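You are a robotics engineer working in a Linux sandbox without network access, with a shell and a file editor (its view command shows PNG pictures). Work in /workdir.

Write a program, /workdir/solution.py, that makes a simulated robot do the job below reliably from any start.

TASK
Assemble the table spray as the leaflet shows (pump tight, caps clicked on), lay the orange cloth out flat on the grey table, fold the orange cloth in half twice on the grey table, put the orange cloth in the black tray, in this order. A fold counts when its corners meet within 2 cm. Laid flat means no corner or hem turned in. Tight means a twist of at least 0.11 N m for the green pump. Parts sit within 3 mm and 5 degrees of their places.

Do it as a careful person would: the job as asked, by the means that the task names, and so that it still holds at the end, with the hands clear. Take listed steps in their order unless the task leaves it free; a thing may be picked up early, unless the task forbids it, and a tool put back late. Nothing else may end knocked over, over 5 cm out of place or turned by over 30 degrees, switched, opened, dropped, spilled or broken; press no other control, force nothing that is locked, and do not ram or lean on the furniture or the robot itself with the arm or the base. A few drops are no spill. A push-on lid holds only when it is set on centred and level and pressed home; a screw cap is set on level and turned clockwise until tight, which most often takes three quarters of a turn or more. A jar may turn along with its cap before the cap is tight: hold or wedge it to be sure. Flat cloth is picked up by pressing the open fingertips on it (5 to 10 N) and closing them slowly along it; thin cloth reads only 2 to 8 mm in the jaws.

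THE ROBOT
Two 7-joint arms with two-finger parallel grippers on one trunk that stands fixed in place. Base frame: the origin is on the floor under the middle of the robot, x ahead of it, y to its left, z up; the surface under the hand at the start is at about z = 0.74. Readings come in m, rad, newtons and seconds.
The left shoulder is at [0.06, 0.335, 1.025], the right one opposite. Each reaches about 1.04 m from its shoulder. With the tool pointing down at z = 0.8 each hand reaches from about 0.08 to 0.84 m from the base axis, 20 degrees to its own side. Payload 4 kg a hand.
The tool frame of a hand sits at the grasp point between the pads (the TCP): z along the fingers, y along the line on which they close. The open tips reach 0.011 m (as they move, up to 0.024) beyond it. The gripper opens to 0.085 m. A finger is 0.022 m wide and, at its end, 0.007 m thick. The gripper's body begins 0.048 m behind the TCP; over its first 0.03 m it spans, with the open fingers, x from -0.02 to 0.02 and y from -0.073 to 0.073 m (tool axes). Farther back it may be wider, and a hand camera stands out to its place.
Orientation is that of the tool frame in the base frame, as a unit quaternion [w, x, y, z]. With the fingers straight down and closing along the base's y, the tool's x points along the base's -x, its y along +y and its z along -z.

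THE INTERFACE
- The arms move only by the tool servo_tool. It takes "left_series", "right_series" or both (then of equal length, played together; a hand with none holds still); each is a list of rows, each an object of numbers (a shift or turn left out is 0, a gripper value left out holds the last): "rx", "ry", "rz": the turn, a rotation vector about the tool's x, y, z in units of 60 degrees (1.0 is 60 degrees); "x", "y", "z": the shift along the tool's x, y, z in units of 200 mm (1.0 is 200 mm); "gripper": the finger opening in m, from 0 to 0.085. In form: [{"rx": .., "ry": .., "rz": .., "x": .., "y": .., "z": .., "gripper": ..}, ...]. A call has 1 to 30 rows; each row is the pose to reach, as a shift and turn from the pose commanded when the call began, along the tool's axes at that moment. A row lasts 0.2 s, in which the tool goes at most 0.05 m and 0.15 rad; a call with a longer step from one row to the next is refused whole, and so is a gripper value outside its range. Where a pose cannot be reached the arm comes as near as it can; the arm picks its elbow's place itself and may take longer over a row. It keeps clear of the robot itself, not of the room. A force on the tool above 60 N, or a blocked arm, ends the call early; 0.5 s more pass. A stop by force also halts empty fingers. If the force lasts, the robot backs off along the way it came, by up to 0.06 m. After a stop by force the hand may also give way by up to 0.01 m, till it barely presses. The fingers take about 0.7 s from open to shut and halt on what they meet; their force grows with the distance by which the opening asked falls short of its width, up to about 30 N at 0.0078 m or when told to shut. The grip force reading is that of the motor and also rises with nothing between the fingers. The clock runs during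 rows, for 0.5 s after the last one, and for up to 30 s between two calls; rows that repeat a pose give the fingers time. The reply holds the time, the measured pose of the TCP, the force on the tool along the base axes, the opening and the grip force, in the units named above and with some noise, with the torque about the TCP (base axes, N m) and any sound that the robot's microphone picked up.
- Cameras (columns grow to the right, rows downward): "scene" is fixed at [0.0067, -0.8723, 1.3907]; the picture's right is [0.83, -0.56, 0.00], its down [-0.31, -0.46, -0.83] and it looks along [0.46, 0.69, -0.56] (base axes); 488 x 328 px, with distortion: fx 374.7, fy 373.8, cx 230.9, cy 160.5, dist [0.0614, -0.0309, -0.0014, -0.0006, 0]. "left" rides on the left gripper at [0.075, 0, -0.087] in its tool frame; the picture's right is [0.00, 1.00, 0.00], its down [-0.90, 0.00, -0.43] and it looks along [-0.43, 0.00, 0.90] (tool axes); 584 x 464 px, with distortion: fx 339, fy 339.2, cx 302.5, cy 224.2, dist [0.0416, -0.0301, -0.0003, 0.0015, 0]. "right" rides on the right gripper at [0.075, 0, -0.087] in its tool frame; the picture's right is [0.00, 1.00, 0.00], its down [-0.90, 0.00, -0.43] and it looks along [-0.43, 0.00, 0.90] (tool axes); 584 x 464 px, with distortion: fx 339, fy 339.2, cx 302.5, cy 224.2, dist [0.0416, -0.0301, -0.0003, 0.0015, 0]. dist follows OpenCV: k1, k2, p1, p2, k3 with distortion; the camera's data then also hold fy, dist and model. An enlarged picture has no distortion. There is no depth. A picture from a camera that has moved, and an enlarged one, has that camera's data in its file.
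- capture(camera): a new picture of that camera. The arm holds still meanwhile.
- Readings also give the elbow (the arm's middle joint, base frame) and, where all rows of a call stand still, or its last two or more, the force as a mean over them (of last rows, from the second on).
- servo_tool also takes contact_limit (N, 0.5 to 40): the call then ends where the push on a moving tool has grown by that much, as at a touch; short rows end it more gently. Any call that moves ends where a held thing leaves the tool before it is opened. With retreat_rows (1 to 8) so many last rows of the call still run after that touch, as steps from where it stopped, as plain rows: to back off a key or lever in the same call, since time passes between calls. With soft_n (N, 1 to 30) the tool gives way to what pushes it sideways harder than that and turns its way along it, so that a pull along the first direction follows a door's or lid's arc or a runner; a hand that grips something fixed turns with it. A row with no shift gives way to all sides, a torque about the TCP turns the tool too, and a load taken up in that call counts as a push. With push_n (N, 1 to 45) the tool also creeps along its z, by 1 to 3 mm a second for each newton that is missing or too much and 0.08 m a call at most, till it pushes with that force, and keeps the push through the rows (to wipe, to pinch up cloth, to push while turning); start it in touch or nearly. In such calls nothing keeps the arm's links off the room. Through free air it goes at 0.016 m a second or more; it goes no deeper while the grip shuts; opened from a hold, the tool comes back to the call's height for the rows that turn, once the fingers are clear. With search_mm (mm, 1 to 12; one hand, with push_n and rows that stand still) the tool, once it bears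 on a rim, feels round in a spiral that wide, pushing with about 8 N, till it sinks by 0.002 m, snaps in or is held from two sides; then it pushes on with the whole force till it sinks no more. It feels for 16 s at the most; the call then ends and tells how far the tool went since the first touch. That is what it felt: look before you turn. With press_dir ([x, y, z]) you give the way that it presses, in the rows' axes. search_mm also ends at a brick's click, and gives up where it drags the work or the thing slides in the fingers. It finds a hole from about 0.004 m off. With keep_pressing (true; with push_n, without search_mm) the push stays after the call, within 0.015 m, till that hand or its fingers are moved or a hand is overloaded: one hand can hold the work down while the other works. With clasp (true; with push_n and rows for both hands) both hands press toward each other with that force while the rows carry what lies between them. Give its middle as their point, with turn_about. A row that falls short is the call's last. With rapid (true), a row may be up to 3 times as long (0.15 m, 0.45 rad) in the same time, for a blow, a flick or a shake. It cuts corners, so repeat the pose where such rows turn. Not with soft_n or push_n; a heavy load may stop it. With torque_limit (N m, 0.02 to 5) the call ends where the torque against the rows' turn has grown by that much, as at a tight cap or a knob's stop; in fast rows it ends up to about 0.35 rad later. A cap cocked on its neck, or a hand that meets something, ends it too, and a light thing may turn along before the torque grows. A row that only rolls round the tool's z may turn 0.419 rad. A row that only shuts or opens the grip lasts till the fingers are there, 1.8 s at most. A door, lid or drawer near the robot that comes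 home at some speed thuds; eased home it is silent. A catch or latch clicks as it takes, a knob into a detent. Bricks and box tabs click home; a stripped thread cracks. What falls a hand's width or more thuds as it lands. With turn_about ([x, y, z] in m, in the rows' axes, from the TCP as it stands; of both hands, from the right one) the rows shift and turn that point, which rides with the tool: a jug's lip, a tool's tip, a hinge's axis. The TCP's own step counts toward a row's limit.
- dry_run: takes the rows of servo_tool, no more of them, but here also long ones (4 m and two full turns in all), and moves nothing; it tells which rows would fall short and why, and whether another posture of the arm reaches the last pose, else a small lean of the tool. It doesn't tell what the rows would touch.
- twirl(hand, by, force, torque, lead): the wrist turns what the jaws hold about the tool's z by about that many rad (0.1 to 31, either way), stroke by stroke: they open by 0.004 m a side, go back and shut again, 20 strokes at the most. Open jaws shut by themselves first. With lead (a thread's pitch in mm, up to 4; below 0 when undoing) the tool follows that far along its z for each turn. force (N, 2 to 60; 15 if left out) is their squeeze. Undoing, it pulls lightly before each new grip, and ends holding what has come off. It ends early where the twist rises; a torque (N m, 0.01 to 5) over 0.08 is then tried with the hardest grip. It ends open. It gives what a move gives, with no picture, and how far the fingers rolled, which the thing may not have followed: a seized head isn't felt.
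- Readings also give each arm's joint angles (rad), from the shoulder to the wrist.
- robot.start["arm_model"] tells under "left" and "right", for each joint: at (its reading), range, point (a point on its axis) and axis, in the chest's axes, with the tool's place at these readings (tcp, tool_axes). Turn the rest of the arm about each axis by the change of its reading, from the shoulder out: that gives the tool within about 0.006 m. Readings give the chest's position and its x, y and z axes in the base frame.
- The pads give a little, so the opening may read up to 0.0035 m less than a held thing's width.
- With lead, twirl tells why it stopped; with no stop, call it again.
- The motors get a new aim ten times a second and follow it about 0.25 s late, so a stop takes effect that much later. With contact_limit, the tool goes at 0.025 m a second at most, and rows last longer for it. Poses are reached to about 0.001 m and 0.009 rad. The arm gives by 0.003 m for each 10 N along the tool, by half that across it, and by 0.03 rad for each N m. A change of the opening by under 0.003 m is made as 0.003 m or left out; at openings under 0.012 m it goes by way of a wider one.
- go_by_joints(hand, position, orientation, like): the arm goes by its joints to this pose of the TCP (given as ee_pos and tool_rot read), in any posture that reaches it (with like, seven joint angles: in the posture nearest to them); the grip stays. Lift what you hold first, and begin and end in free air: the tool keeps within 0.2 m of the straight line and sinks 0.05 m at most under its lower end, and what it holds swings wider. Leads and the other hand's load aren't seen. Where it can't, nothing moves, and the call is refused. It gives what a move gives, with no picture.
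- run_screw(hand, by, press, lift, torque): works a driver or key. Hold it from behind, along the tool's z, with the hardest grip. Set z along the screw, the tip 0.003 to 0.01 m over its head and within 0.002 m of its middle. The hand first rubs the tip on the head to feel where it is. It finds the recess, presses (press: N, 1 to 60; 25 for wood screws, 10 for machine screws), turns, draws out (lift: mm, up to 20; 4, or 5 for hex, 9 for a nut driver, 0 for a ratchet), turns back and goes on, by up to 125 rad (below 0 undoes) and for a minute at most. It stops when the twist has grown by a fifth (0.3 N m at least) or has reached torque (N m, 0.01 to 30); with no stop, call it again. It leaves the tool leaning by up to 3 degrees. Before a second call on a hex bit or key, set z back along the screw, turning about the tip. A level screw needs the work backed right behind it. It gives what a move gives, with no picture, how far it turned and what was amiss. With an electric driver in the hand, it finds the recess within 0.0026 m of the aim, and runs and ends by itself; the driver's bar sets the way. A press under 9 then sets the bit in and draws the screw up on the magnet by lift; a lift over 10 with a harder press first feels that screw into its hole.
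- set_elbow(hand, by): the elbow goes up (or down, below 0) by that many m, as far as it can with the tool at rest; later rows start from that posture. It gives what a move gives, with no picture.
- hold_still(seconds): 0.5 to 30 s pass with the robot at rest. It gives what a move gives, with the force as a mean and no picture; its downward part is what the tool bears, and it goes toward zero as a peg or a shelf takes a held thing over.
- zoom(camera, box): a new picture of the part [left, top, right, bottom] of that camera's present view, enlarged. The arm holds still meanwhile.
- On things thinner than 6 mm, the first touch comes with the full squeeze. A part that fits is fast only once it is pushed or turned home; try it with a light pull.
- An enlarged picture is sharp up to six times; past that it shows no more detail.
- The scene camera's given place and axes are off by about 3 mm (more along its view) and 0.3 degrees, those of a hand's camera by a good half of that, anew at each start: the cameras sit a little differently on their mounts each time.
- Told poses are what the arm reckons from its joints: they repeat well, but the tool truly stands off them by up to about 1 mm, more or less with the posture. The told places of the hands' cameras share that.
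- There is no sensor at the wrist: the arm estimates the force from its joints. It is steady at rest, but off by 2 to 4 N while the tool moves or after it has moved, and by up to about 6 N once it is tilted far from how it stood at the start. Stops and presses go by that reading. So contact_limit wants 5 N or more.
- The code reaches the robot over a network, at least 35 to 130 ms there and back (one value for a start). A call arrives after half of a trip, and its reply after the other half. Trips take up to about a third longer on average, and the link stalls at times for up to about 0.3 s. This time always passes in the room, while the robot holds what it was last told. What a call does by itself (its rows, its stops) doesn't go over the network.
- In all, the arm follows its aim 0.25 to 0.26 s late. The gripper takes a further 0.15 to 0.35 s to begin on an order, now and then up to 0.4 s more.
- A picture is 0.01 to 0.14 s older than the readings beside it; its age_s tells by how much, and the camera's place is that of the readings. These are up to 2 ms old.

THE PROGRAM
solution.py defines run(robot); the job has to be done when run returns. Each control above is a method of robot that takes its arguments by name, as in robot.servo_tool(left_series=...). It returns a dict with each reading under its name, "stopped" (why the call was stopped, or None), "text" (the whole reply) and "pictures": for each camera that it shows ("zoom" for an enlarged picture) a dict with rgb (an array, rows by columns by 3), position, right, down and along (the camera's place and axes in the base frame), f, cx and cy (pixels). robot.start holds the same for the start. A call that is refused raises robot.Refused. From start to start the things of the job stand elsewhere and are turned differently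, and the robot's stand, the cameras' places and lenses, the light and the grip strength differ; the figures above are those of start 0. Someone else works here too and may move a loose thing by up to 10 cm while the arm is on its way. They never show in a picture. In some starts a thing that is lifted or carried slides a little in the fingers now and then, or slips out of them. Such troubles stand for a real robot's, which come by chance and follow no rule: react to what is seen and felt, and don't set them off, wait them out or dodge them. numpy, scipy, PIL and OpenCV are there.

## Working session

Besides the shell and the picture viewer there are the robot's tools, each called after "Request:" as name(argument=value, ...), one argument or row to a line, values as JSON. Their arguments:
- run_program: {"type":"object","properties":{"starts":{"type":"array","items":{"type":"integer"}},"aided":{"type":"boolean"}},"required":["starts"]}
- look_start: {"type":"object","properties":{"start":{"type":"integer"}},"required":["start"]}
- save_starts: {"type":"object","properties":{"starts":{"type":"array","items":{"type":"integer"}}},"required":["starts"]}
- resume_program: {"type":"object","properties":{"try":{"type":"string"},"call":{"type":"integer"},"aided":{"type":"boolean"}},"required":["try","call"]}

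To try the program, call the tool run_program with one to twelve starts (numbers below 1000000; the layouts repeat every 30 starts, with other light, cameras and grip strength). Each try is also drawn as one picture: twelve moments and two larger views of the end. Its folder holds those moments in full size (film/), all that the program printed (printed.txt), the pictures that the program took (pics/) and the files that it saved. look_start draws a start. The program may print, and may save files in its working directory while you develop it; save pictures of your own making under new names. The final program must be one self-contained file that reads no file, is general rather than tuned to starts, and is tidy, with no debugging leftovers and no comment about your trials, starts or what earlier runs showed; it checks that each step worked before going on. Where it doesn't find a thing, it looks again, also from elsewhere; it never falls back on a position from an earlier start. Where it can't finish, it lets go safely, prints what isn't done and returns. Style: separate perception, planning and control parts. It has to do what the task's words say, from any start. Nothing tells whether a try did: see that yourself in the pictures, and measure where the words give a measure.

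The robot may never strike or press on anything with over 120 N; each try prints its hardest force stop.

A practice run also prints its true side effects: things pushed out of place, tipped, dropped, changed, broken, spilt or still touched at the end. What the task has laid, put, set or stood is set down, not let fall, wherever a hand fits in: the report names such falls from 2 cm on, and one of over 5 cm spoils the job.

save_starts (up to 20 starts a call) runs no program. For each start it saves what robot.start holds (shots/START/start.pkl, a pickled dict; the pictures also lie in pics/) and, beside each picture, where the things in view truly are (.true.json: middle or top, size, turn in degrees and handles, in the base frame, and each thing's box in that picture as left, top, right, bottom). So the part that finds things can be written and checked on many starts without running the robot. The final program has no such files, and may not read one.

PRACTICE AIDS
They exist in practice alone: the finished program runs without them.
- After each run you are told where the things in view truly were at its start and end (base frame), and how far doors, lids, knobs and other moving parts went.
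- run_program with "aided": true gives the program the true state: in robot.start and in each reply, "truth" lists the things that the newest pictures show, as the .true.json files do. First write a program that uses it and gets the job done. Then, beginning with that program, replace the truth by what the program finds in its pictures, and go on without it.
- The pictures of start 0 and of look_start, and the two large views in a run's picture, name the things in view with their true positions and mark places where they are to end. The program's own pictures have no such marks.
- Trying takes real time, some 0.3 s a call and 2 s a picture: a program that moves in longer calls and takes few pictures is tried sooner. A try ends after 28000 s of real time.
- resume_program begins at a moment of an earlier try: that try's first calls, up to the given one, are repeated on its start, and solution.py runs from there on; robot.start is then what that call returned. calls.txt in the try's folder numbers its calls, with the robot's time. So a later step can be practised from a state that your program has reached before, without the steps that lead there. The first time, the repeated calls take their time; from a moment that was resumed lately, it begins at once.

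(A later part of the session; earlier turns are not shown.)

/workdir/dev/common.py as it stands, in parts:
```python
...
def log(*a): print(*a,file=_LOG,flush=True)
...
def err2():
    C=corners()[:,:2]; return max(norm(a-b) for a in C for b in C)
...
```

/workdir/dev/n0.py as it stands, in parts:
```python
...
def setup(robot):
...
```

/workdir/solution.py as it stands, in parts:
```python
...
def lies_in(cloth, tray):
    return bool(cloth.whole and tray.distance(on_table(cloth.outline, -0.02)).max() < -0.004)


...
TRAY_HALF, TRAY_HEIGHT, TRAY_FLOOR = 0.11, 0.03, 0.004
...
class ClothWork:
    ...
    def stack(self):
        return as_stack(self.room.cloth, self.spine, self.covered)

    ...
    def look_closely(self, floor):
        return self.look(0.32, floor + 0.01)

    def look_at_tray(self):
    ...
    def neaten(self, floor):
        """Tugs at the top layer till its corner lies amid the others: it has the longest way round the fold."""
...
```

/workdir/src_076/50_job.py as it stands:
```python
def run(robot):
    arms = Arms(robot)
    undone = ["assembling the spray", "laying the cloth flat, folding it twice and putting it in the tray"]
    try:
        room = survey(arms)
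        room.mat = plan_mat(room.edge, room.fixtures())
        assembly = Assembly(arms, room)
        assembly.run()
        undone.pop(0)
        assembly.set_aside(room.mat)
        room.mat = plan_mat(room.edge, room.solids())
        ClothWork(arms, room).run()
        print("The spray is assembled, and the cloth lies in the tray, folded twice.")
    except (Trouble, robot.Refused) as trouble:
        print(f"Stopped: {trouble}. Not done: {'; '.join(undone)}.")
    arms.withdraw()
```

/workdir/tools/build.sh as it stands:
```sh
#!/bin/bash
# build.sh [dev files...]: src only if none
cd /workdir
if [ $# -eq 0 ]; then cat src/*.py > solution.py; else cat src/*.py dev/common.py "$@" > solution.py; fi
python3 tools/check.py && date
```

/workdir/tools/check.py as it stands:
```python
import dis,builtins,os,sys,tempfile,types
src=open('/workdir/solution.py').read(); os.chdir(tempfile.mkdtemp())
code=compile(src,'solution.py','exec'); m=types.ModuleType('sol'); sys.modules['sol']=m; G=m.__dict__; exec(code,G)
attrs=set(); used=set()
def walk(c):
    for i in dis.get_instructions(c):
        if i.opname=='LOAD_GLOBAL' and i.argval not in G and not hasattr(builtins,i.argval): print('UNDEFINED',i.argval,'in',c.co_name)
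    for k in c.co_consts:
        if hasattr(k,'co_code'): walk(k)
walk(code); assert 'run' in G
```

```bash
cd /workdir && cat src/42_cloth_work.py
```

```text
NEAT, HOPELESS = 0.011, 0.017                     # spreads of the corners that need no tug, and that no tug mends
SPREADS = (0.0145,) * 3 + (0.015,) * 4 + (0.016,) * 3 + (0.017, 0.017, 0.018, 0.02)     # that will do in each round


def beginnings(routes):
    return {side: route[0] for side, route in routes.items()}


def closing(opening):
    """The openings, one a row, that shut the jaws slowly."""
    return [*np.arange(opening, 0.012, -0.004)[1:], 0.0, 0.0, 0.0, 0.0]


class ClothWork:
    """Lays the cloth flat, folds it twice and puts it in the tray."""

    def __init__(self, arms, room):
        self.arms, self.room = arms, room
        self.steps_done = 0                       # of: laying flat, first fold, second fold, putting away
        self.allowed = SPREADS[0]                 # the spread of the corners that will do
        self.aim = 0.0                            # how much farther off than planned the ridge is pinched up
        self.place = room.cloth.centre            # where to look for the cloth
        self.spine = -LEFTWARD                    # the way that the second fold's crease faces
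        self.covered = np.zeros(2)                # how far short of its corner the stack's covered layers end
        self.chance = np.random.default_rng(0)

    @property
    def mat(self):
        return self.room.mat

    @property
    def solids(self):
        return [replace(solid, hollow=True) if solid is self.room.tray else solid for solid in self.room.solids()]

    @property
    def corners(self):
        return self.room.cloth.quadrangle()[0]

    @property
    def stack(self):
        return as_stack(self.room.cloth, self.spine, self.covered)

    # ---- looking

    def sight(self, side, pose, level):
        """(view, cloth) from that pose; enlarged if all of the cloth is in it."""
        self.arms.go({side: pose}, 0.085)
        view = self.arms.capture(side)
        cloth = find_cloth(view, level)
        if cloth is not None and cloth.whole:
            close_view = self.arms.zoom(side, view, on_table(cloth.outline), 14)
            close = find_cloth(close_view, level)
            if close is not None and close.whole:
                return close_view, close
        return view, cloth

    def look(self, height=0.5, level=0.004):
        """Notes the whole cloth, as seen from straight above."""
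        for spot in [self.place] + [self.place + 0.15 * heading(angle) for angle in (0, 90, 180, 270)]:
            for _ in range(3):
                cloth = self.sight(*plan_view(spot, height, self.solids), level)[1]
                if cloth is None or cloth.whole and norm(cloth.centre - spot) < 0.05:
                    break
                spot, height = cloth.centre, height if cloth.whole else 0.55
            if cloth is not None:
                self.place, self.room.cloth = cloth.centre, cloth
                return cloth
        raise Trouble("the cloth is nowhere to be seen")

    def true_up_cameras(self):
        """A fold doubles the error of its aim, so the cameras have to be truer than they are told."""
        self.look()
        for side in SIDES:
            sightings = [self.sight(side, pose, 0.004) for pose in plan_twin_views(side, self.place, self.solids)]
            self.arms.squints[side] = find_squint([pair for pair in sightings if pair[1] is not None and pair[1].whole])

    def look_closely(self, floor):
        return self.look(0.32, floor + 0.01)

    def look_at_tray(self):
        for shift in ((0.0, 0.0), (0.05, -0.08), (0.05, 0.08), (0.2, -0.1), (0.2, 0.15)):
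            self.arms.go({"right": plan_view(self.room.tray.xy + shift, 0.44, self.solids, ["right"])[1]}, 0.085)
            clearness, tray = find_tray(self.arms.capture("right"), self.room.edge)
            if clearness > CLEAR_TRAY:
                self.room.tray = tray
                return
        raise Trouble("the tray is nowhere to be seen")

    # ---- taking hold and letting go

    def slide_jaws(self, sides, openings, outward, press):
        """Changes the opening with the pads pressed down. The pad that is farther from outward stays in its place;
        with no outward, both move. Tells whether that ran to its end."""
        arms, tracks = self.arms, {}
        for side in sides:
            pose, first = arms.pose(side), max(arms.opening(side), 0.008)
            tracks[side] = [pose.shifted(np.r_[outward, 0.0] * (max(opening, 0.008) - first) / 2)
                            for opening in openings]
        return not arms.play(tracks, dict.fromkeys(sides, openings), push_n=press)["stopped"]

    def press_on(self, poses, opening, press):
        """Sets the open pads down on the cloth; tells whether they got there."""
        arms = self.arms
        if not arms.go({side: pose.raised(0.05) for side, pose in poses.items()}, opening):
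            return False
        arms.move_all({side: [pose.raised(0.01)] for side, pose in poses.items()}, speed=0.012, contact_limit=15)
        if not all(arms.reached(side, pose.raised(0.01)) for side, pose in poses.items()):
            self.let_go(poses, opening)
            return False
        arms.stand(poses, [opening] * 7, push_n=max(press, 6.0))
        return True

    def keep_hold(self, sides, jaws, opening, outward=(0.0, 0.0)):
        """Tells whether the shut jaws read as they should. If not, the hands are emptied again."""
        if all(jaws[0] < self.arms.opening(side) < jaws[1] for side in sides):
            return True
        self.slide_jaws(sides, np.linspace(0.013, opening, 8), outward, 4.0)
        self.let_go(sides, opening)
        return False

    def pinch(self, poses, opening, press, jaws=ANY_CLOTH, outward=(0.0, 0.0)):
        """Presses the open pads on the cloth and closes them along it; tells whether they hold it."""
        if not self.press_on(poses, opening, press):
            return False
        if not self.slide_jaws(poses, closing(opening), outward, press):
            self.arms.stand(poses, [0.0] * 4, push_n=press)
        return self.keep_hold(poses, jaws, opening, outward)

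    def nip(self, side, pose):
        """Takes the top layer alone: closes the pads where they barely touch it, and lower if they stay empty."""
        arms = self.arms
        if not self.press_on({side: pose}, TOP_PINCH, 6.0):
            return False
        pressed = pose.at_z(arms.pose(side).p[2])
        for rise in (0.0055, 0.0035, 0.0015):
            arms.move(side, pressed.raised(0.012), speed=0.006)
            arms.grip(side, TOP_PINCH)
            arms.move(side, pressed.raised(rise), speed=0.003, rest=2)
            arms.stand([side], closing(TOP_PINCH))
            if arms.opening(side) > ONE_LAYER[0]:
                break
        return self.keep_hold([side], ONE_LAYER, TOP_PINCH)

    def scoop_up(self, routes, outward, scoop):
        return self.pinch(beginnings(routes), scoop.opening, scoop.press, ALL_LAYERS, outward)

    def let_go(self, sides, opening):
        arms = self.arms
        arms.stand(sides, [opening])
        backed = {side: arms.pose(side).shifted(-0.035 * arms.pose(side).axes[:, 2]) for side in sides}
        arms.move_all({side: [pose, pose.raised(0.06)] for side, pose in backed.items()}, speed=0.015)

    def smooth_out(self, sides, opening, outward):
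        """Undoes a pinch: presses it down, slides the pads apart and leaves."""
        self.arms.stand(sides, [0.0] * 5, push_n=3.5)
        self.slide_jaws(sides, [*np.arange(0.013, opening, 0.004), opening, opening], outward, 3.5)
        self.let_go(sides, opening)

    def draw_down(self, routes, speed, opening=0.055):
        """Runs routes that end in a stroke, with a rest for the cloth to hang still, and lets go."""
        self.arms.move_all({side: route[:-4] for side, route in routes.items()}, speed=0.016, rest=2)
        self.arms.move_all({side: route[-4:] for side, route in routes.items()}, speed=speed)
        self.place = np.mean([(route[-1].p + 0.5 * route[-4].p)[:2] / 1.5 for route in routes.values()], axis=0)
        self.let_go(routes, opening)

    # ---- laying it flat

    def stretch(self, hang, span, most):
        """Moves the hands apart until the cloth between them is taut; gives their distance then."""
        arms = self.arms
        for _ in range(3):
            arms.move_all(hang(most), speed=0.004, contact_limit=5)
            line = arms.pose("left").p - arms.pose("right").p
            span = min(most, span + norm(line) - norm(hang(span)["left"][0].p - hang(span)["right"][0].p))
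            if (arms.force("right") - arms.force("left")) @ unit(line) > 3.0 or span > most - 0.004:
                break
        return span - 0.004

    def lay(self, plan):
        """Lifts the cloth by two places, lets it hang and draws it down onto the mat; tells whether it got hold."""
        arms, mat = self.arms, self.mat
        if not self.pinch(plan.pinches, HEM_PINCH, 7.0):
            return False
        held = {side: arms.pose(side) for side in SIDES}
        slack = max(min(norm(held["left"].p[:2] - held["right"].p[:2]), plan.span) - 0.015, 0.11)

        def hang(span):
            return {side: [fingertips([mat.end - LAY_STROKE + 0.08, y + sign * (span - plan.span) / 2], 0.34,
                                      plan.hangs[side].yaw, plan.hangs[side].lean)]
                    for sign, (side, y) in zip((1, -1), hang_places(mat, plan.span, plan.corner_side).items())}

        arms.move_all(swing_round(held, {side: poses[0] for side, poses in hang(slack).items()}), speed=0.03)
        span = self.stretch(hang, slack, min(plan.span + 0.06, 0.29))
        hanging = 0.27 + 0.35 * max(0.0, HOLD_SPAN - span)
        self.draw_down({side: lay_stroke(mat, y, plan.hangs[side].yaw, plan.hangs[side].lean, hanging)
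                        for side, y in hang_places(mat, span, plan.corner_side).items()}, 0.016)
        return True

    def draw_out(self, spots, mat, hanging, opening=HEM_PINCH, jaws=ANY_CLOTH):
        routes = plan_draw_out(self.room.cloth, spots, mat, self.solids, hanging)
        held = self.pinch(beginnings(routes), opening, 5.0, jaws)
        if held:
            self.draw_down({side: route[1:] for side, route in routes.items()}, 0.02)
        return held

    def shake_out(self):
        """Lets the cloth hang from one layer, so that the others part from it."""
        for grasp in [(TOP_PINCH, ONE_LAYER)] * 2 + [(HEM_PINCH, ANY_CLOTH)] * 2:
            if self.draw_out(spots_near_corners(self.room.cloth, self.chance), self.mat, 0.32, *grasp):
                return
            self.look()

    def move_aside(self):
        """Lifts the cloth by its middle and puts it down beside the tray."""
        tray = self.room.tray
        rim = tray.xy[1] + TRAY_HALF * np.abs(heading(tray.angle)).sum()
        for _ in range(3):
            middle = self.look().outline.mean(axis=0)
            spots = middle + self.chance.uniform(-0.002, 0.002, (20, 2)) * np.arange(20)[:, None]
            if self.draw_out(spots, Mat(self.mat.end - 0.02, rim + 0.07), 0.26):
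                break
        self.look()

    def flatten(self):
        """Lays the cloth out again and again until it is flat; when that brings nothing, shakes it out."""
        stale, largest, failed = 0, 0.0, []
        for _ in range(30):
            cloth = self.look()
            if lies_flat(cloth):
                return
            stale, largest = 0 if cloth.area > largest + 0.004 else stale + 1, max(largest, cloth.area)
            plan = plan_lay(cloth, self.mat, self.solids, self.chance, stale, failed) if stale < 3 else None
            if plan is None:
                self.shake_out()
                stale, largest, failed = 0, 0.0, []
            else:
                failed = [] if self.lay(plan) else failed + [pose.p[:2] for pose in plan.pinches.values()]
        raise Trouble("the cloth does not come to lie flat")

    # ---- folding it and putting it away

    def fold_once(self):
        """A top layer that falls short corrects the aim for the next time."""
        margin, routes = plan_first_fold(self.corners + AHEAD * self.aim, self.mat, self.room.tray, self.solids)
        if margin > -0.004 and self.pinch(beginnings(routes), RIDGE_PINCH, 10.0):
            self.draw_down({side: route[1:] for side, route in routes.items()}, 0.011, 0.03)
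        strip = self.look(0.44, 0.005)
        self.aim = 0.75 * self.aim + 0.5 * top_shortfall(strip)
        return strip

    def fold_again(self):
        strip = self.room.cloth
        margin, (outward, routes) = plan_second_fold(self.corners, self.solids, END_SCOOP)
        if margin < -0.007 or not self.scoop_up(routes, outward, END_SCOOP):
            return self.look(0.44, 0.005)
        self.arms.move_all({side: route[1:] for side, route in routes.items()}, speed=0.012, rest=1)
        self.let_go(routes, 0.07)
        self.place, self.spine = self.place - outward * CLOTH_SIDE / 4, outward
        self.look_closely(0.0)
        if self.stack is not None:
            self.covered = covered_ends(strip, self.stack)
        return self.neaten(0.0)

    def neaten(self, floor):
        """Tugs at the top layer till its corner lies amid the others: it has the longest way round the fold."""
        for attempt in range(4):
            stack = self.stack
            if (stack is None or stack.spread < (self.allowed if attempt else NEAT) or norm(stack.covered) > HOPELESS
                    or not 0.006 < norm(stack.slip) < 0.04):
                break
            aside = self.chance.uniform(-0.002, 0.003, 2) * attempt
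            margin, (side, route) = plan_tug(stack, floor, self.solids, aside)
            if margin < -0.004:
                break
            if self.nip(side, route[0]):
                self.arms.move(side, *route[1:], speed=0.005)
                self.smooth_out([side], TOP_PINCH, -stack.ways[0])
            self.look_closely(floor)
        return self.room.cloth

    def stow(self):
        arms, scoop = self.arms, SPINE_SCOOP
        self.look_at_tray()
        margin, (way, route) = plan_stow(self.corners, self.spine, self.room.tray, self.solids, scoop)
        if margin > -0.004 and self.scoop_up({"right": route}, side_toward(self.corners, self.spine)[1], scoop):
            arms.move("right", *route[1:4], speed=0.016)
            arms.move("right", *route[4:], speed=SLOW)
            self.smooth_out(["right"], scoop.opening, way)
            self.look_at_tray()
            self.place, self.spine, self.covered = self.room.tray.xy, way, np.zeros(2)
            self.look_closely(TRAY_FLOOR)
            return self.neaten(TRAY_FLOOR)
        self.look_closely(0.0)
        return self.neaten(0.0)

    def fold_and_stow(self):
        """Goes from flat to put away; a step that leaves the cloth as it was is done again. Tells whether all
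        went well."""
        def quartered(cloth):
            stack = as_stack(cloth, self.spine, self.covered)
            return stack is not None and stack.smooth and stack.spread < self.allowed

        def stowed(cloth):
            return quartered(cloth) and lies_in(cloth, self.room.tray)

        for step, ready, done in ((self.fold_once, lies_flat, lies_halved), (self.fold_again, lies_halved, quartered),
                                  (self.stow, quartered, stowed)):
            for _ in range(3):
                if done(step()) or not ready(self.room.cloth):
                    break
            if not done(self.room.cloth):
                return False
            self.steps_done += 1
        return True

    def run(self):
        self.true_up_cameras()
        for again, allowed in enumerate(SPREADS):
            self.steps_done, self.allowed = 0, allowed
            if again:
                self.shake_out()
            self.flatten()
            self.steps_done += 1
            if self.fold_and_stow():
                return
        raise Trouble("the corners of the folds do not meet")
```

```bash
cd /workdir && cat src/43_assembly.py src/41_survey.py src/50_job.py
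```

```text
class Assembly:
    """Puts the ring, the pump, the button and the cover on the bottle."""

    def __init__(self, arms, room):
        self.arms, self.room = arms, room
        self.hold = None                          # the right hand's pose while it has the bottle
        self.failed_holds = []
        self.squint = np.zeros(2)                 # the left camera's error, in axes that turn with the hand
        self.top = BOTTLE                         # the part whose mark shows on the bottle
        self.seated = None                        # the left hand's pose once the part in it is on its seat
        self.taken = None                         # its pose where it took the part
        self.tilt = 0.0                           # of the left hand against the part in it

    # ---- looking

    def sight(self, part, xy, height, yaw):
        """The exact place of the part's mark, if it is near xy."""
        for _ in range(3):
            self.arms.go({"left": sight_pose(xy, height, yaw)})
            view = self.arms.capture("left")
            clearness, seen = find_part([view], part, xy - 0.05, xy + 0.05, height=height)
            if clearness < FAINT_MARK:
                return None
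            if norm(seen - view.origin[:2]) < 0.0055:
                seen = centre_mark(self.arms.zoom("left", view, on_table([seen], height), 50), part, seen, height)
                return None if seen is None else seen - self.squint @ [heading(yaw), heading(yaw + 90)]
            xy = seen
        return None

    def still_there(self, side, part, xy, height):
        """A last glance before the hand goes down."""
        view = self.arms.capture(side)
        (here, _), (around, seen) = (find_part([view], part, xy - span, xy + span, height=height)
                                     for span in (0.005, 0.04))
        return around > 0.5 * FAINT_MARK and (here > 0.85 * around or norm(seen - xy) < 0.012)

    @property
    def top_height(self):
        return self.top.seat + self.top.mark_height

    def find_bottle(self, yaw=None):
        """Measures where the bottle stands, and looks round if it has gone."""
        room = self.room
        for attempt in range(4):
            way = yaw if yaw is not None else plan_attitude(
                lambda yaw, _: [sight_pose(room.places[BOTTLE], self.top_height, yaw)],
                0.04, room.solids(), self.hold)[1]
            xy = self.sight(self.top, room.places[BOTTLE], self.top_height, way)
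            if xy is not None:
                room.note(BOTTLE, xy)
                return xy
            self.look_round(BOTTLE, attempt)
        raise Trouble("the bottle is not to be seen standing")

    def calibrate(self):
        """Measures the bottle from two opposite sides; half the difference is the camera's error."""
        room = self.room
        for _ in range(3):
            yaw = plan_attitude(lambda yaw, _: [sight_pose(room.places[BOTTLE], BOTTLE.height, yaw + turn)
                                                for turn in (0.0, 180.0)], 0.085, room.solids())[1]
            first, second = self.find_bottle(yaw), self.find_bottle(yaw + 180.0)
            if norm(first - second) < 0.011:
                self.squint = np.array([heading(yaw), heading(yaw + 90)]) @ (first - second) / 2
                return room.note(BOTTLE, (first + second) / 2)
        raise Trouble("the camera's pictures do not agree")

    def look_round(self, missed, attempt):
        """Finds the loose things anew, each time from other places; every other time, not where one was missed."""
        self.let_bottle_go()
        room, views = self.room, look_down(self.arms, ["left"], VIEW_SHIFTS[attempt % len(VIEW_SHIFTS)])["left"]
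        for part in {missed, *room.places}:
            mark = (self.top, self.top_height) if part is BOTTLE else (part, None)
            ruled_out = [room.places[part]] if part is missed and part in room.places and attempt % 2 else []
            enough = FAINT_MARK if part is missed and part is not BOTTLE else CLEAR_MARK
            note_part(room, views, part, *mark, ruled_out, enough)

    def search(self, part, attempt):
        """Looks round for a loose part; if that did not help, moves the cloth, which may lie on it."""
        if attempt % 3 == 1 and part is not PUMP:
            self.let_bottle_go()
            ClothWork(self.arms, self.room).move_aside()
        self.look_round(part, attempt)

    # ---- the bottle

    def shift_bottle(self, way, yaw):
        """Carries the bottle along the way, so near the table that it would stay upright if it slipped."""
        arms, room = self.arms, self.room
        grasp = grip_pose(BOTTLE, room.places[BOTTLE], room.bottle_height - BOTTLE.height, yaw)
        if self.close_on(self.top, room.places[BOTTLE], self.top_height, grasp, 0.062):
            arms.move("left", grasp.raised(0.004), speed=0.004)
            arms.move("left", *(grasp.shifted(np.r_[xy - way[0], 0.004]) for xy in way), speed=0.018, contact_limit=8)
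            arms.move("left", arms.pose("left").at_z(grasp.p[2] - 0.002), speed=0.002, contact_limit=5)
            room.note(BOTTLE, arms.pose("left").p[:2])
        arms.grip("left", 0.062)
        arms.move("left", arms.pose("left").raised(0.07), speed=GENTLE)
        self.find_bottle()

    def hold_bottle(self):
        """Tells whether the right hand has got hold of the bottle."""
        arms, room = self.arms, self.room
        for _ in range(3):
            xy = self.find_bottle()
            margin, pose = plan_hold(xy, room, self.failed_holds)
            if margin < -0.004:
                break
            if (arms.go({"right": pose.raised(room.bottle_height + 0.012)}, 0.085)
                    and self.still_there("right", self.top, xy, self.top_height)):
                if not arms.move("right", pose, speed=0.015, contact_limit=12)["stopped"]:
                    arms.stand(["right"], [0.056, 0.05, 0.046, 0.042, 0.0, 0.0])
                self.hold = pose
                arms.busy.add("right")
                if self.gripping("right", BOTTLE):
                    return True
                self.let_bottle_go()
            self.failed_holds.append(pose)
        return False

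    def let_bottle_go(self):
        if self.hold is not None:
            self.arms.go({"left": parked("left")})
            self.arms.grip("right", 0.085)
            self.arms.move("right", self.hold.raised(self.room.bottle_height + 0.012), speed=GENTLE)
            self.hold = None
            self.arms.busy.clear()

    # ---- the parts

    def gripping(self, side, part):
        return -0.0045 < self.arms.opening(side) - 2 * part.radius < 0.0015

    def close_on(self, part, xy, height, grasp, opening):
        """Goes down round the part whose mark is at xy and that height, and shuts the fingers."""
        arms = self.arms
        if not (arms.go({"left": grasp.raised(0.06)}, opening) and self.still_there("left", part, xy, height)):
            return False
        for _ in range(2):
            if arms.miss("left", grasp) > 0.002:
                arms.move("left", grasp, speed=SLOW, contact_limit=7)
        if arms.miss("left", grasp) > 0.002:
            return False
        arms.settle("left", grasp)
        return arms.grip("left", 0.0) > 0.008

    def choose_attitude(self, part):
        """The yaw and tilt for taking the part; the right hand makes way if that helps."""
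        margin, *attitude = plan_pick(part, self.room, self.hold)
        alone = plan_pick(part, self.room, None)
        if margin >= min(0.006, alone[0]):
            return attitude
        self.let_bottle_go()
        return alone[1:]

    def take(self, part):
        arms, room, misses = self.arms, self.room, 0
        for _ in range(9):
            xy = None
            if part in room.places:
                yaw, tilt = self.choose_attitude(part)
                xy = self.sight(part, room.places[part], part.stands + part.mark_height, yaw)
            if xy is None:
                self.search(part, misses)
                misses += 1
                continue
            room.note(part, xy)
            grasp = grip_pose(part, xy, part.stands, yaw, tilt)
            if (self.close_on(part, xy, part.stands + part.mark_height, grasp, open_for(part))
                    and self.gripping("left", part)):
                arms.move("left", grasp.raised(0.095 if part is PUMP else 0.01), speed=0.012)
                if self.gripping("left", part):
                    del room.places[part]
                    self.tilt, self.taken = tilt, grasp
                    return
            arms.grip("left", open_for(part))
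        raise Trouble(f"the {part.name} cannot be taken")

    def put_back(self):
        """Sets a part that is still in the left hand down where it was taken."""
        arms = self.arms
        if self.taken is not None and 0.008 < arms.opening("left") < 0.034 and arms.state["left_finger_force"] > 10:
            self.let_bottle_go()
            if not arms.go({"left": self.taken.raised(0.1)}):
                raise Trouble("a part cannot be put back")
            arms.move("left", self.taken, speed=SLOW, contact_limit=6)
            arms.grip("left", arms.opening("left") + 0.02)

    def bring(self, part):
        """Lowers the part onto the bottle till it bears; tells whether it got there in the hand."""
        arms, room = self.arms, self.room
        for _ in range(3):
            if self.hold is None and not self.hold_bottle():
                break
            hold, yaw = self.hold, plan_fitting(part, room, self.hold, self.tilt)
            xy = self.find_bottle(yaw)
            if not self.gripping("left", part):
                break
            if self.hold is not None:
                above = grip_pose(part, xy, room.bottle_height + 0.008, yaw, self.tilt)
                self.seated = grip_pose(part, xy, part.seat, yaw, self.tilt)
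                arms.move("left", above.at_z(max(arms.pose("left").p[2], above.p[2])), above, speed=GENTLE)
                arms.settle("left", above, 0.0003)
                if self.gripping("left", part):
                    arms.move("left", self.seated, speed=0.004, contact_limit=6)
                return self.gripping("left", part)
            self.failed_holds.append(hold)
        return False

    def short_of_seat(self):
        return self.arms.pose("left").p[2] - self.seated.p[2]

    def push(self, force, rows=8, **options):
        down = [float(value) for value in self.arms.pose("left").axes.T @ -UP]
        self.arms.stand(["left"], [0.0] * rows, push_n=force, press_dir=down, **options)

    def feel_in(self, force, enough):
        """Feels for the way in, in ever wider spirals, till the part is that near its seat."""
        for width in (4, 6):
            if self.short_of_seat() > enough:
                self.push(force, 3, search_mm=width)

    def leave(self, part):
        self.arms.grip("left", 2 * part.radius + 0.012)
        self.arms.move("left", self.arms.pose("left").raised(0.06), speed=GENTLE)
        self.room.bottle_height = max(self.room.bottle_height, part.seat + part.height)

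    def slip_on(self, part):
        self.feel_in(5, 0.003)
        self.leave(part)
        return True

    def twirl(self, by, torque):
        """Turns the pump; tells whether the twist rose to that torque."""
        reply = self.arms.call("twirl", hand="left", by=by, force=15.0, torque=torque, lead=math.copysign(3.0, by))
        return "twist" in (reply["stopped"] or "")

    def screw_on(self, part):
        self.feel_in(6, 0.0095)
        tight = any(self.twirl(16.0, 0.16) for _ in range(2))
        if tight:
            self.twirl(0.5, 0.25)
        self.leave(part)
        return tight

    def clicked(self):
        return any("snap" in sound or "click" in sound for sound in self.arms.sounds)

    def click_on(self, part):
        """Pushes the cap home, and keeps hold of it unless it clicks. A hard push on its rim would tip it over."""
        self.arms.sounds.clear()
        self.feel_in(16, 0.003)
        for force in (14, 24):
            if not self.clicked() and self.short_of_seat() < 0.003:
                self.push(force)
        if self.clicked():
            self.leave(part)
        return self.clicked()

    def gap_below(self, part):
        """How far the part stands off its seat, by comparison with the ring; None if it is not on the bottle."""
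        xy = self.room.places[BOTTLE]
        if part is BUTTON:                        # it shows only from above
            return 0.0 if self.still_there("left", part, xy, part.seat + part.height) else None
        view = self.arms.capture("right")
        gap, ring_gap = gap_below(view, part, xy), gap_below(view, RING, xy)
        return None if None in (gap, ring_gap) else gap - min(ring_gap, 0.007)

    def take_again(self, part, gap):
        """Grips a part that sits on the bottle but is not fast; a pump that went on askew is undone."""
        arms = self.arms
        arms.move("left", self.seated.raised(0.05), self.seated.raised(gap), speed=SLOW, grip=open_for(part))
        arms.grip("left", 0.0)
        if part is PUMP and gap > 0.002:
            self.twirl(-8.0, 0.3)
            arms.grip("left", 0.0)
            self.push(5)

    def make_ready(self, part):
        """Gives the bottle room, and takes hold of it unless that hand would be in the way of taking the part."""
        room = self.room
        station = plan_station(room, self.failed_holds)
        if station is not None:
            self.shift_bottle(*station)
        hold = plan_hold(room.places[BOTTLE], room, self.failed_holds)[1]
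        if part in room.places and plan_pick(part, room, hold)[0] > 0.006:
            self.hold_bottle()

    def mount(self, part, means):
        """Fits the part and checks it; one that got lost on the way is looked for on the table."""
        for attempt in range(4):
            if self.hold is None:
                self.make_ready(part)
            self.take(part)
            if self.bring(part):
                if self.fasten(part, means):
                    return
            else:
                self.put_back()
            self.arms.grip("left", open_for(part))
            self.look_round(part, attempt)
        raise Trouble(f"the {part.name} does not go on")

    def fasten(self, part, means):
        """Tells whether the part has come to sit fast and fully down."""
        for _ in range(3):
            fast = means(part)
            if self.gripping("left", part):
                self.put_back()
                return False
            gap = self.gap_below(part)
            if gap is None or fast and gap < 0.0025:
                return gap is not None
            self.take_again(part, gap)
        return False

    def run(self):
        self.calibrate()
        try:
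            for part, means in ((RING, self.slip_on), (PUMP, self.screw_on),
                                (BUTTON, self.click_on), (COVER, self.click_on)):
                self.mount(part, means)
                if part in (PUMP, COVER):
                    self.top = part
        finally:
            self.put_back()
            self.let_bottle_go()
        self.find_bottle()

    def set_aside(self, mat):
        """Takes the finished spray out of the cloth's way."""
        def worth(spot):
            return min(spot[1] - mat.y, 0.33)

        for _ in range(2):
            plan = next(plan_shift(self.room, worth), None) if worth(self.room.places[BOTTLE]) < 0.27 else None
            if plan is not None and worth(plan[0][-1]) > worth(self.room.places[BOTTLE]) + 0.02:
                self.shift_bottle(*plan)

VIEW_SHIFTS = ((0.0, 0.0), (-0.06, 0.05), (0.04, 0.1))


def mirrored(pose):
    """The left hand's pose, and its like for the right hand."""
    return {"left": [pose], "right": [replace(pose, p=pose.p * [1, -1, 1])]}


def look_ahead(arms):
    """Finds the leaflet in pairs of pictures taken a little apart."""
    for x, z, lean in ((0.42, 1.08, 30.0), (0.46, 1.12, 20.0), (0.36, 1.05, 40.0)):
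        views = []
        for y in (0.12, 0.24):
            arms.move_all(mirrored(Pose(np.array([x, y, z]), 0.0, AHEAD * lean)))
            views.append([arms.capture(side) for side in SIDES])
        leaflet = find_leaflet(np.vstack([stereo_points(*pair) for pair in zip(*views)]))
        if leaflet is not None:
            return leaflet
    raise Trouble("the leaflet is nowhere to be seen")


def look_down(arms, sides, shift=(0.0, 0.0)):
    """Pictures of each hand's half of the table."""
    views = {side: [] for side in sides}
    for spot in ((0.60, 0.36), (0.40, 0.38), (0.42, 0.15), (0.61, 0.15)):
        routes = mirrored(Pose(np.zeros(3), 180.0, AHEAD * 20).placing(CAMERA_AT, at(np.add(spot, shift), 0.44)))
        arms.go({side: routes[side][0] for side in sides})
        for side in sides:
            views[side].append(arms.capture(side))
    return views


def note_part(room, views, part, mark=None, height=None, ruled_out=(), enough=CLEAR_MARK):
    """Notes where the part, or the mark on top of it, shows most clearly, if that is clear enough."""
    solids = [room.leaflet] + [Post(xy, 0.02, 0.0) for xy in ruled_out]
    clearness, xy = find_part(views, mark or part, (room.edge, -0.12), (0.8, 0.62), solids, height)
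    if clearness > enough:
        room.note(part, xy)


def survey(arms):
    leaflet = look_ahead(arms)
    for shift in VIEW_SHIFTS:
        views = look_down(arms, SIDES, shift)
        every = views["left"] + views["right"]
        room = Room(find_edge(every, AHEAD, 0.1, 0.5), -(find_edge(every, -LEFTWARD, -0.75, -0.4) or -0.65), leaflet)
        if room.edge is None:
            continue
        clearness, room.tray = best(find_tray(view, room.edge) for view in views["right"])
        room.cloth = best((cloth.whole + cloth.area, cloth) for cloth in map(find_cloth, every) if cloth is not None)[1]
        if room.cloth and clearness > CLEAR_TRAY:
            for part in PARTS:
                note_part(room, views["left"], part)
            if BOTTLE in room.places and PUMP in room.places:
                return room
    raise Trouble("not all of the job's things are to be seen")


STEPS = ("assembling the spray", "laying the cloth flat", "the first fold", "the second fold",
         "putting the cloth in the tray")


def run(robot):
    arms, cloth_work = Arms(robot), None
    try:
        room = survey(arms)
        room.mat = plan_mat(room.edge, room.fixtures())
        assembly = Assembly(arms, room)
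        assembly.run()
        cloth_work = ClothWork(arms, room)
        assembly.set_aside(room.mat)
        room.mat = plan_mat(room.edge, room.solids())
        cloth_work.run()
        print("The spray is assembled, and the cloth lies in the tray, folded twice.")
    except (Trouble, robot.Refused) as trouble:
        undone = STEPS[0 if cloth_work is None else 1 + cloth_work.steps_done:]
        print(f"Stopped: {trouble}. Not done: {'; '.join(undone)}.")
    arms.withdraw()
```

```bash
cd /workdir && cat > dev/n3.py <<'EOF'
def run(robot):
  try:
    arms,W=setup(robot); floor=TRAY_FLOOR
    CTX.update(stage='st'); W.look_closely(floor)
    W.neaten(floor)
    log('RESULT',W.stack and W.stack.spread, err2(), lies_in(W.room.cloth,W.room.tray))
    W.look_at_tray(); log('TRAY',W.room.tray)
  except Exception: log('FAILED',traceback.format_exc())
EOF
cp solution.py final_candidate_A.py; tools/build.sh dev/n0.py dev/n3.py; cat tools/t80.py
```

```text
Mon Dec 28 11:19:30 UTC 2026
exec(open('/workdir/tools/lib.py').read())
R='076_start223'
v=pic(R,'768_zoom'); c=find_cloth(v)
tray=Block(np.array([0.334,-0.278]),-98+90,(TRAY_HALF,)*2,TRAY_HEIGHT,hollow=True)
print(find_tray(pic(R,'767_right'),0.19))
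solids=[tray,Post(np.array([0.35,0.341]),0.041,0.092)]
mat=Mat(0.505,0.045)
p=plan_lay(c,mat,solids,np.random.default_rng(0),0,[])
print(p)
for s,q in p.pinches.items(): print(s,clearance(q,HEM_PINCH,solids), tray.distance(on_table(q.p[None,:2],0.0)))
img=show(v)
for s,q in p.pinches.items():
    ce,ra=hand_balls(q,HEM_PINCH)
    for k in range(len(HAND_BALLS),len(ce)):
        if ra[k]<0.007: cv2.circle(img,tuple(v.project(ce[k])[0].astype(int)),3,(255,0,0),-1)
cv2.imwrite('/tmp/a.png',img)
print(find_tray(pic(R,'1166_right'),0.19))
```

Request:
resume_program(
  try="076_start205",
  call=303,
  aided=true,
)

```text
start 205: the program ran to its end; ended at 851 s after 50 calls; force stops 0; side effects: none; picture: runs/082_start205/film.png
truly, at the start (base frame, m): white mister bottle middle [0.474, 0.353, 0.803], turned 29.0 degrees; yellow neck ring middle [0.69, 0.329, 0.744], turned 149.0 degrees; green pump middle [0.717, 0.233, 0.809], turned -118.0 degrees; spray button middle [0.625, 0.137, 0.748], turned -24.0 degrees; blue cover middle [0.604, 0.271, 0.756], turned -128.0 degrees; orange cloth middle [0.607, 0.002, 0.758], its own corners [[0.703, 0.045, 0.753], [0.68, -0.048, 0.743], [0.635, -0.035, 0.763], [0.457, 0.042, 0.751]], 31% lying open; grey table top [0.73, 0.04, 0.74], turned -90.0 degrees; cloth tray top [0.618, -0.324, 0.744], turned -97.0 degrees; black tray middle [0.618, -0.324, 0.755], turned -97.0 degrees
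truly, at the end (base frame, m): white mister bottle middle [0.476, 0.353, 0.803], turned 29.0 degrees; yellow neck ring middle [0.476, 0.353, 0.847], turned 75.0 degrees; green pump middle [0.476, 0.353, 0.829], turned -132.0 degrees; blue cover middle [0.476, 0.353, 0.888], turned -139.0 degrees; orange cloth middle [0.616, -0.296, 0.751], its own corners [[0.555, -0.226, 0.755], [0.563, -0.221, 0.752], [0.572, -0.211, 0.752], [0.57, -0.211, 0.751]], 26% lying open; grey table top [0.73, 0.04, 0.74], turned -90.0 degrees; cloth tray top [0.618, -0.324, 0.744], turned -97.0 degrees; black tray middle [0.618, -0.324, 0.755], turned -97.0 degrees
```

```bash
cd /workdir; cut -c1-260 runs/082_start205/log.txt
```

```text
  [3] 769.4 servo  R [0.5679, -0.319, 0.9567] y180 l[15.  0.] J[-0.2, 0.4, -0.3, 1.7, 0.2, 0.8, -0.2] F[-3.2, -1.0, -1.3] o0.085 g0  
SEEN st t 769.4 sides [158, 153, 149, 148] gaps [0, 8, 3, 3] area 0.0227 hem 0.53 154 True | true 0.26 err1 13 err2 19 tray [0, 3]
STACK st short [16, 1] hid [9, 18]  est 24 true 19 3d 20 [[1,8],[3,10],[6,5],[17,0]] z [9,10,14,16]
PLAN tug 10 right
  [6] 772.4 servo  R [0.5728, -0.2916, 0.8201] y175 l[0. 0.] J[-0.1, 0.7, -0.2, 1.6, 0.2, 0.9, -0.3] F[-3.8, 1.1, 0.8] o0.0302 g0  
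  [7] 774.5 servo {'contact_limit': 15} R [0.5719, -0.291, 0.7813] y175 l[0. 0.] J[-0.1, 0.8, -0.2, 1.6, 0.2, 0.8, -0.3] F[-3.1, 0.1, -1.9] o0.0302 g0  
  [8] 776.5 servo {'push_n': 6.0} R [0.5734, -0.2907, 0.7738] y175 l[-0. -0.] J[-0.1, 0.8, -0.2, 1.6, 0.2, 0.8, -0.4] F[-4.4, -1.2, 5.4] o0.0302 g0  
  [9] 777.6 servo  R [0.5712, -0.2908, 0.7817] y175 l[-0. -0.] J[-0.1, 0.8, -0.2, 1.6, 0.2, 0.8, -0.4] F[-2.0, -0.5, -1.5] o0.0302 g0  
  [10] 778.3 servo  R [0.5713, -0.2908, 0.7814] y175 l[-0. -0.] J[-0.1, 0.8, -0.2, 1.6, 0.2, 0.8, -0.4] F[-2.1, -0.4, -1.7] o0.0302 g0  
  [11] 779.5 servo  R [0.5724, -0.2916, 0.7794] y175 l[0. 0.] J[-0.1, 0.8, -0.2, 1.6, 0.2, 0.8, -0.3] F[-2.3, 0.1, -0.8] o0.0302 g0  
  [12] 787.4 servo  R [0.5725, -0.2915, 0.7796] y175 l[0. 0.] J[-0.1, 0.8, -0.2, 1.6, 0.2, 0.8, -0.3] F[-2.2, 0.0, -0.3] o0.0061 g5  
JAWS [0.0061]
  [13] 791.4 servo {'push_n': 4.0} R [0.573, -0.2912, 0.7744] y175 l[0. 0.] J[-0.1, 0.8, -0.2, 1.6, 0.2, 0.7, -0.3] F[-2.4, 0.4, 3.1] o0.031 g0  
  [14] 792.1 servo  R [0.573, -0.2914, 0.7744] y175 l[0. 0.] J[-0.1, 0.8, -0.2, 1.6, 0.2, 0.7, -0.3] F[-2.2, 0.2, 3.3] o0.031 g0  
  [15] 794.0 servo  R [0.5721, -0.2914, 0.8675] y175 l[0. 0.] J[-0.1, 0.7, -0.2, 1.5, 0.2, 1.0, -0.3] F[-3.0, 0.0, -2.3] o0.0302 g0  
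PINCH False
  [16] 796.4 servo  R [0.5687, -0.3203, 0.9561] y180 l[15.  0.] J[-0.2, 0.4, -0.3, 1.7, 0.2, 0.8, -0.2] F[-2.5, -0.1, -0.8] o0.0853 g0  
SEEN st t 796.4 sides [159, 153, 150, 148] gaps [0, 11, 2, 3] area 0.0228 hem 0.53 137 True | true 0.26 err1 12 err2 20 tray [-1, 4]
STACK st short [17, 2] hid [7, 20]  est 26 true 20 3d 22 [[0,9],[4,12],[8,6],[18,1]] z [9,10,14,17]
PLAN tug 10 right
  [19] 799.4 servo  R [0.5707, -0.2893, 0.8214] y176 l[-0. -0.] J[-0.1, 0.7, -0.2, 1.6, 0.2, 0.9, -0.3] F[-2.1, 1.5, 1.0] o0.0299 g0  
  [20] 801.5 servo {'contact_limit': 15} R [0.5706, -0.2895, 0.7799] y175 l[0. 0.] J[-0.1, 0.8, -0.2, 1.6, 0.2, 0.8, -0.3] F[-2.8, -0.1, -1.0] o0.0299 g0  
  [21] 803.5 servo {'push_n': 6.0} R [0.5706, -0.2895, 0.774] y175 l[0. 0.] J[-0.0, 0.8, -0.2, 1.6, 0.2, 0.7, -0.3] F[-4.1, 0.3, 5.9] o0.0299 g0  
  [22] 804.6 servo  R [0.5693, -0.2892, 0.7833] y175 l[-0. -0.] J[-0.0, 0.8, -0.2, 1.6, 0.2, 0.8, -0.3] F[-4.3, -0.1, -1.5] o0.0299 g0  
  [23] 805.4 servo  R [0.5694, -0.2891, 0.7831] y175 l[-0. -0.] J[-0.0, 0.8, -0.2, 1.6, 0.2, 0.8, -0.3] F[-4.3, -0.2, -1.2] o0.0299 g0  
  [24] 806.7 servo  R [0.5712, -0.2888, 0.7793] y175 l[-0. -0.] J[-0.0, 0.8, -0.2, 1.6, 0.2, 0.8, -0.3] F[-4.8, 0.5, -0.4] o0.0299 g0  
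  [25] 814.9 servo  R [0.5707, -0.2893, 0.7795] y175 l[-0.  0.] J[-0.0, 0.8, -0.2, 1.6, 0.2, 0.8, -0.3] F[-3.9, 0.2, -0.3] o0.0043 g42  
JAWS [0.0043]
PINCH True
  [26] 816.6 servo  R [0.577, -0.2803, 0.7827] y175 l[-0.  0.] J[-0.0, 0.8, -0.2, 1.6, 0.2, 0.8, -0.3] F[-3.5, 0.9, -1.5] o0.004 g42  
  [27] 818.1 servo {'push_n': 3.5} R [0.5789, -0.2803, 0.7787] y175 l[0. 0.] J[-0.0, 0.8, -0.2, 1.6, 0.2, 0.8, -0.3] F[-3.1, 1.0, 2.9] o0.004 g41  
  [28] 820.1 servo {'push_n': 3.5} R [0.5786, -0.2694, 0.7745] y175 l[-0.  0.] J[-0.0, 0.8, -0.2, 1.6, 0.2, 0.8, -0.4] F[-3.3, -1.4, 3.7] o0.0292 g0  
  [29] 820.8 servo  R [0.5787, -0.2693, 0.7745] y175 l[-0.  0.] J[-0.0, 0.8, -0.2, 1.6, 0.2, 0.8, -0.4] F[-3.0, -1.1, 3.7] o0.0292 g0  
  [30] 823.0 servo  R [0.5783, -0.2692, 0.8682] y175 l[-0.  0.] J[-0.0, 0.7, -0.2, 1.5, 0.2, 1.0, -0.3] F[-0.9, 0.1, -1.7] o0.0292 g0  
  [31] 825.3 servo  R [0.5673, -0.32, 0.956] y180 l[15.  0.] J[-0.1, 0.4, -0.2, 1.7, 0.1, 0.8, -0.1] F[-3.6, -1.0, -1.6] o0.0853 g0  
SEEN st t 825.3 sides [159, 148, 151, 151] gaps [5, 12, 2, 2] area 0.0224 hem 0.53 115 True | true 0.26 err1 6 err2 24 tray [-2, 14]
STACK st short [19, 3] hid [0, 19]  est 27 true 24 3d 25 [[0,9],[1,12],[16,4],[21,-1]] z [9,11,12,16]
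PLAN tug 10 right
  [34] 828.4 servo  R [0.5786, -0.2855, 0.8203] y170 l[-0. -0.] J[-0.0, 0.8, -0.2, 1.5, 0.2, 0.9, -0.4] F[-2.5, 0.3, 0.7] o0.0302 g0  
  [35] 830.5 servo {'contact_limit': 15} R [0.5793, -0.2853, 0.7815] y170 l[0. 0.] J[-0.0, 0.8, -0.2, 1.6, 0.2, 0.8, -0.4] F[-2.3, -0.5, 0.4] o0.0302 g0  
  [36] 832.5 servo {'push_n': 6.0} R [0.5803, -0.2852, 0.7745] y170 l[0. 0.] J[-0.0, 0.8, -0.2, 1.6, 0.2, 0.8, -0.4] F[-4.3, 0.2, 5.7] o0.0302 g1  
  [37] 833.6 servo  R [0.578, -0.2853, 0.7845] y170 l[-0. -0.] J[-0.0, 0.8, -0.2, 1.6, 0.2, 0.8, -0.4] F[-1.9, 3.1, -0.9] o0.0302 g0  
  [38] 834.4 servo  R [0.5779, -0.2853, 0.7841] y170 l[-0. -0.] J[-0.0, 0.8, -0.2, 1.6, 0.2, 0.8, -0.4] F[-1.8, 3.1, -0.7] o0.0302 g0  
  [39] 835.7 servo  R [0.5782, -0.2854, 0.7807] y170 l[-0. -0.] J[-0.0, 0.8, -0.2, 1.6, 0.2, 0.8, -0.4] F[-2.0, 2.5, -0.9] o0.0302 g0  
  [40] 839.1 servo  R [0.5782, -0.2853, 0.78] y170 l[ 0. -0.] J[-0.0, 0.8, -0.2, 1.6, 0.2, 0.8, -0.4] F[-2.5, 2.4, -1.0] o0.0043 g42  
JAWS [0.0043]
PINCH True
  [41] 840.9 servo  R [0.586, -0.2734, 0.783] y170 l[-0.  0.] J[0.0, 0.8, -0.2, 1.5, 0.2, 0.8, -0.4] F[-1.8, 0.9, -0.8] o0.0043 g42  
  [42] 842.4 servo {'push_n': 3.5} R [0.5872, -0.2734, 0.7774] y170 l[ 0. -0.] J[0.0, 0.8, -0.2, 1.5, 0.2, 0.8, -0.4] F[-3.2, 0.7, 3.9] o0.0043 g42  
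  [43] 844.4 servo {'push_n': 3.5} R [0.5886, -0.2625, 0.7743] y170 l[-0. -0.] J[0.0, 0.8, -0.2, 1.5, 0.2, 0.8, -0.4] F[-3.4, -0.5, 2.8] o0.0292 g0  
  [44] 845.1 servo  R [0.5887, -0.2624, 0.7743] y170 l[-0. -0.] J[0.0, 0.8, -0.2, 1.5, 0.2, 0.8, -0.4] F[-3.1, -0.3, 2.7] o0.0292 g0  
  [45] 847.3 servo  R [0.5882, -0.2627, 0.8686] y170 l[-0. -0.] J[0.0, 0.7, -0.2, 1.4, 0.1, 1.0, -0.4] F[-2.5, 0.9, -0.1] o0.0292 g0  
  [46] 849.6 servo  R [0.5665, -0.3104, 0.9567] y180 l[15.  0.] J[-0.1, 0.4, -0.2, 1.7, 0.1, 0.8, -0.2] F[-3.8, 0.0, 0.9] o0.0853 g0  
SEEN st t 849.6 sides [161, 145, 152, 154] gaps [8, 15, 2, 3] area 0.0221 hem 0.53 122 True | true 0.26 err1 9 err2 23 tray [1, 23]
STACK None 23
NEATENED st None 23
RESULT None 0.022671568097509205 False
  [49] 851.4 servo  R [0.5679, -0.3239, 1.0761] y180 l[15.  0.] J[-0.1, 0.3, -0.2, 1.4, 0.1, 1.1, -0.1] F[-3.5, 1.5, -2.2] o0.0853 g0  
TRAY Block(xy=array([ 0.6148, -0.3242]), angle=82.0, half=(0.11, 0.11), height=0.03, slope=0.0, hollow=False)
```

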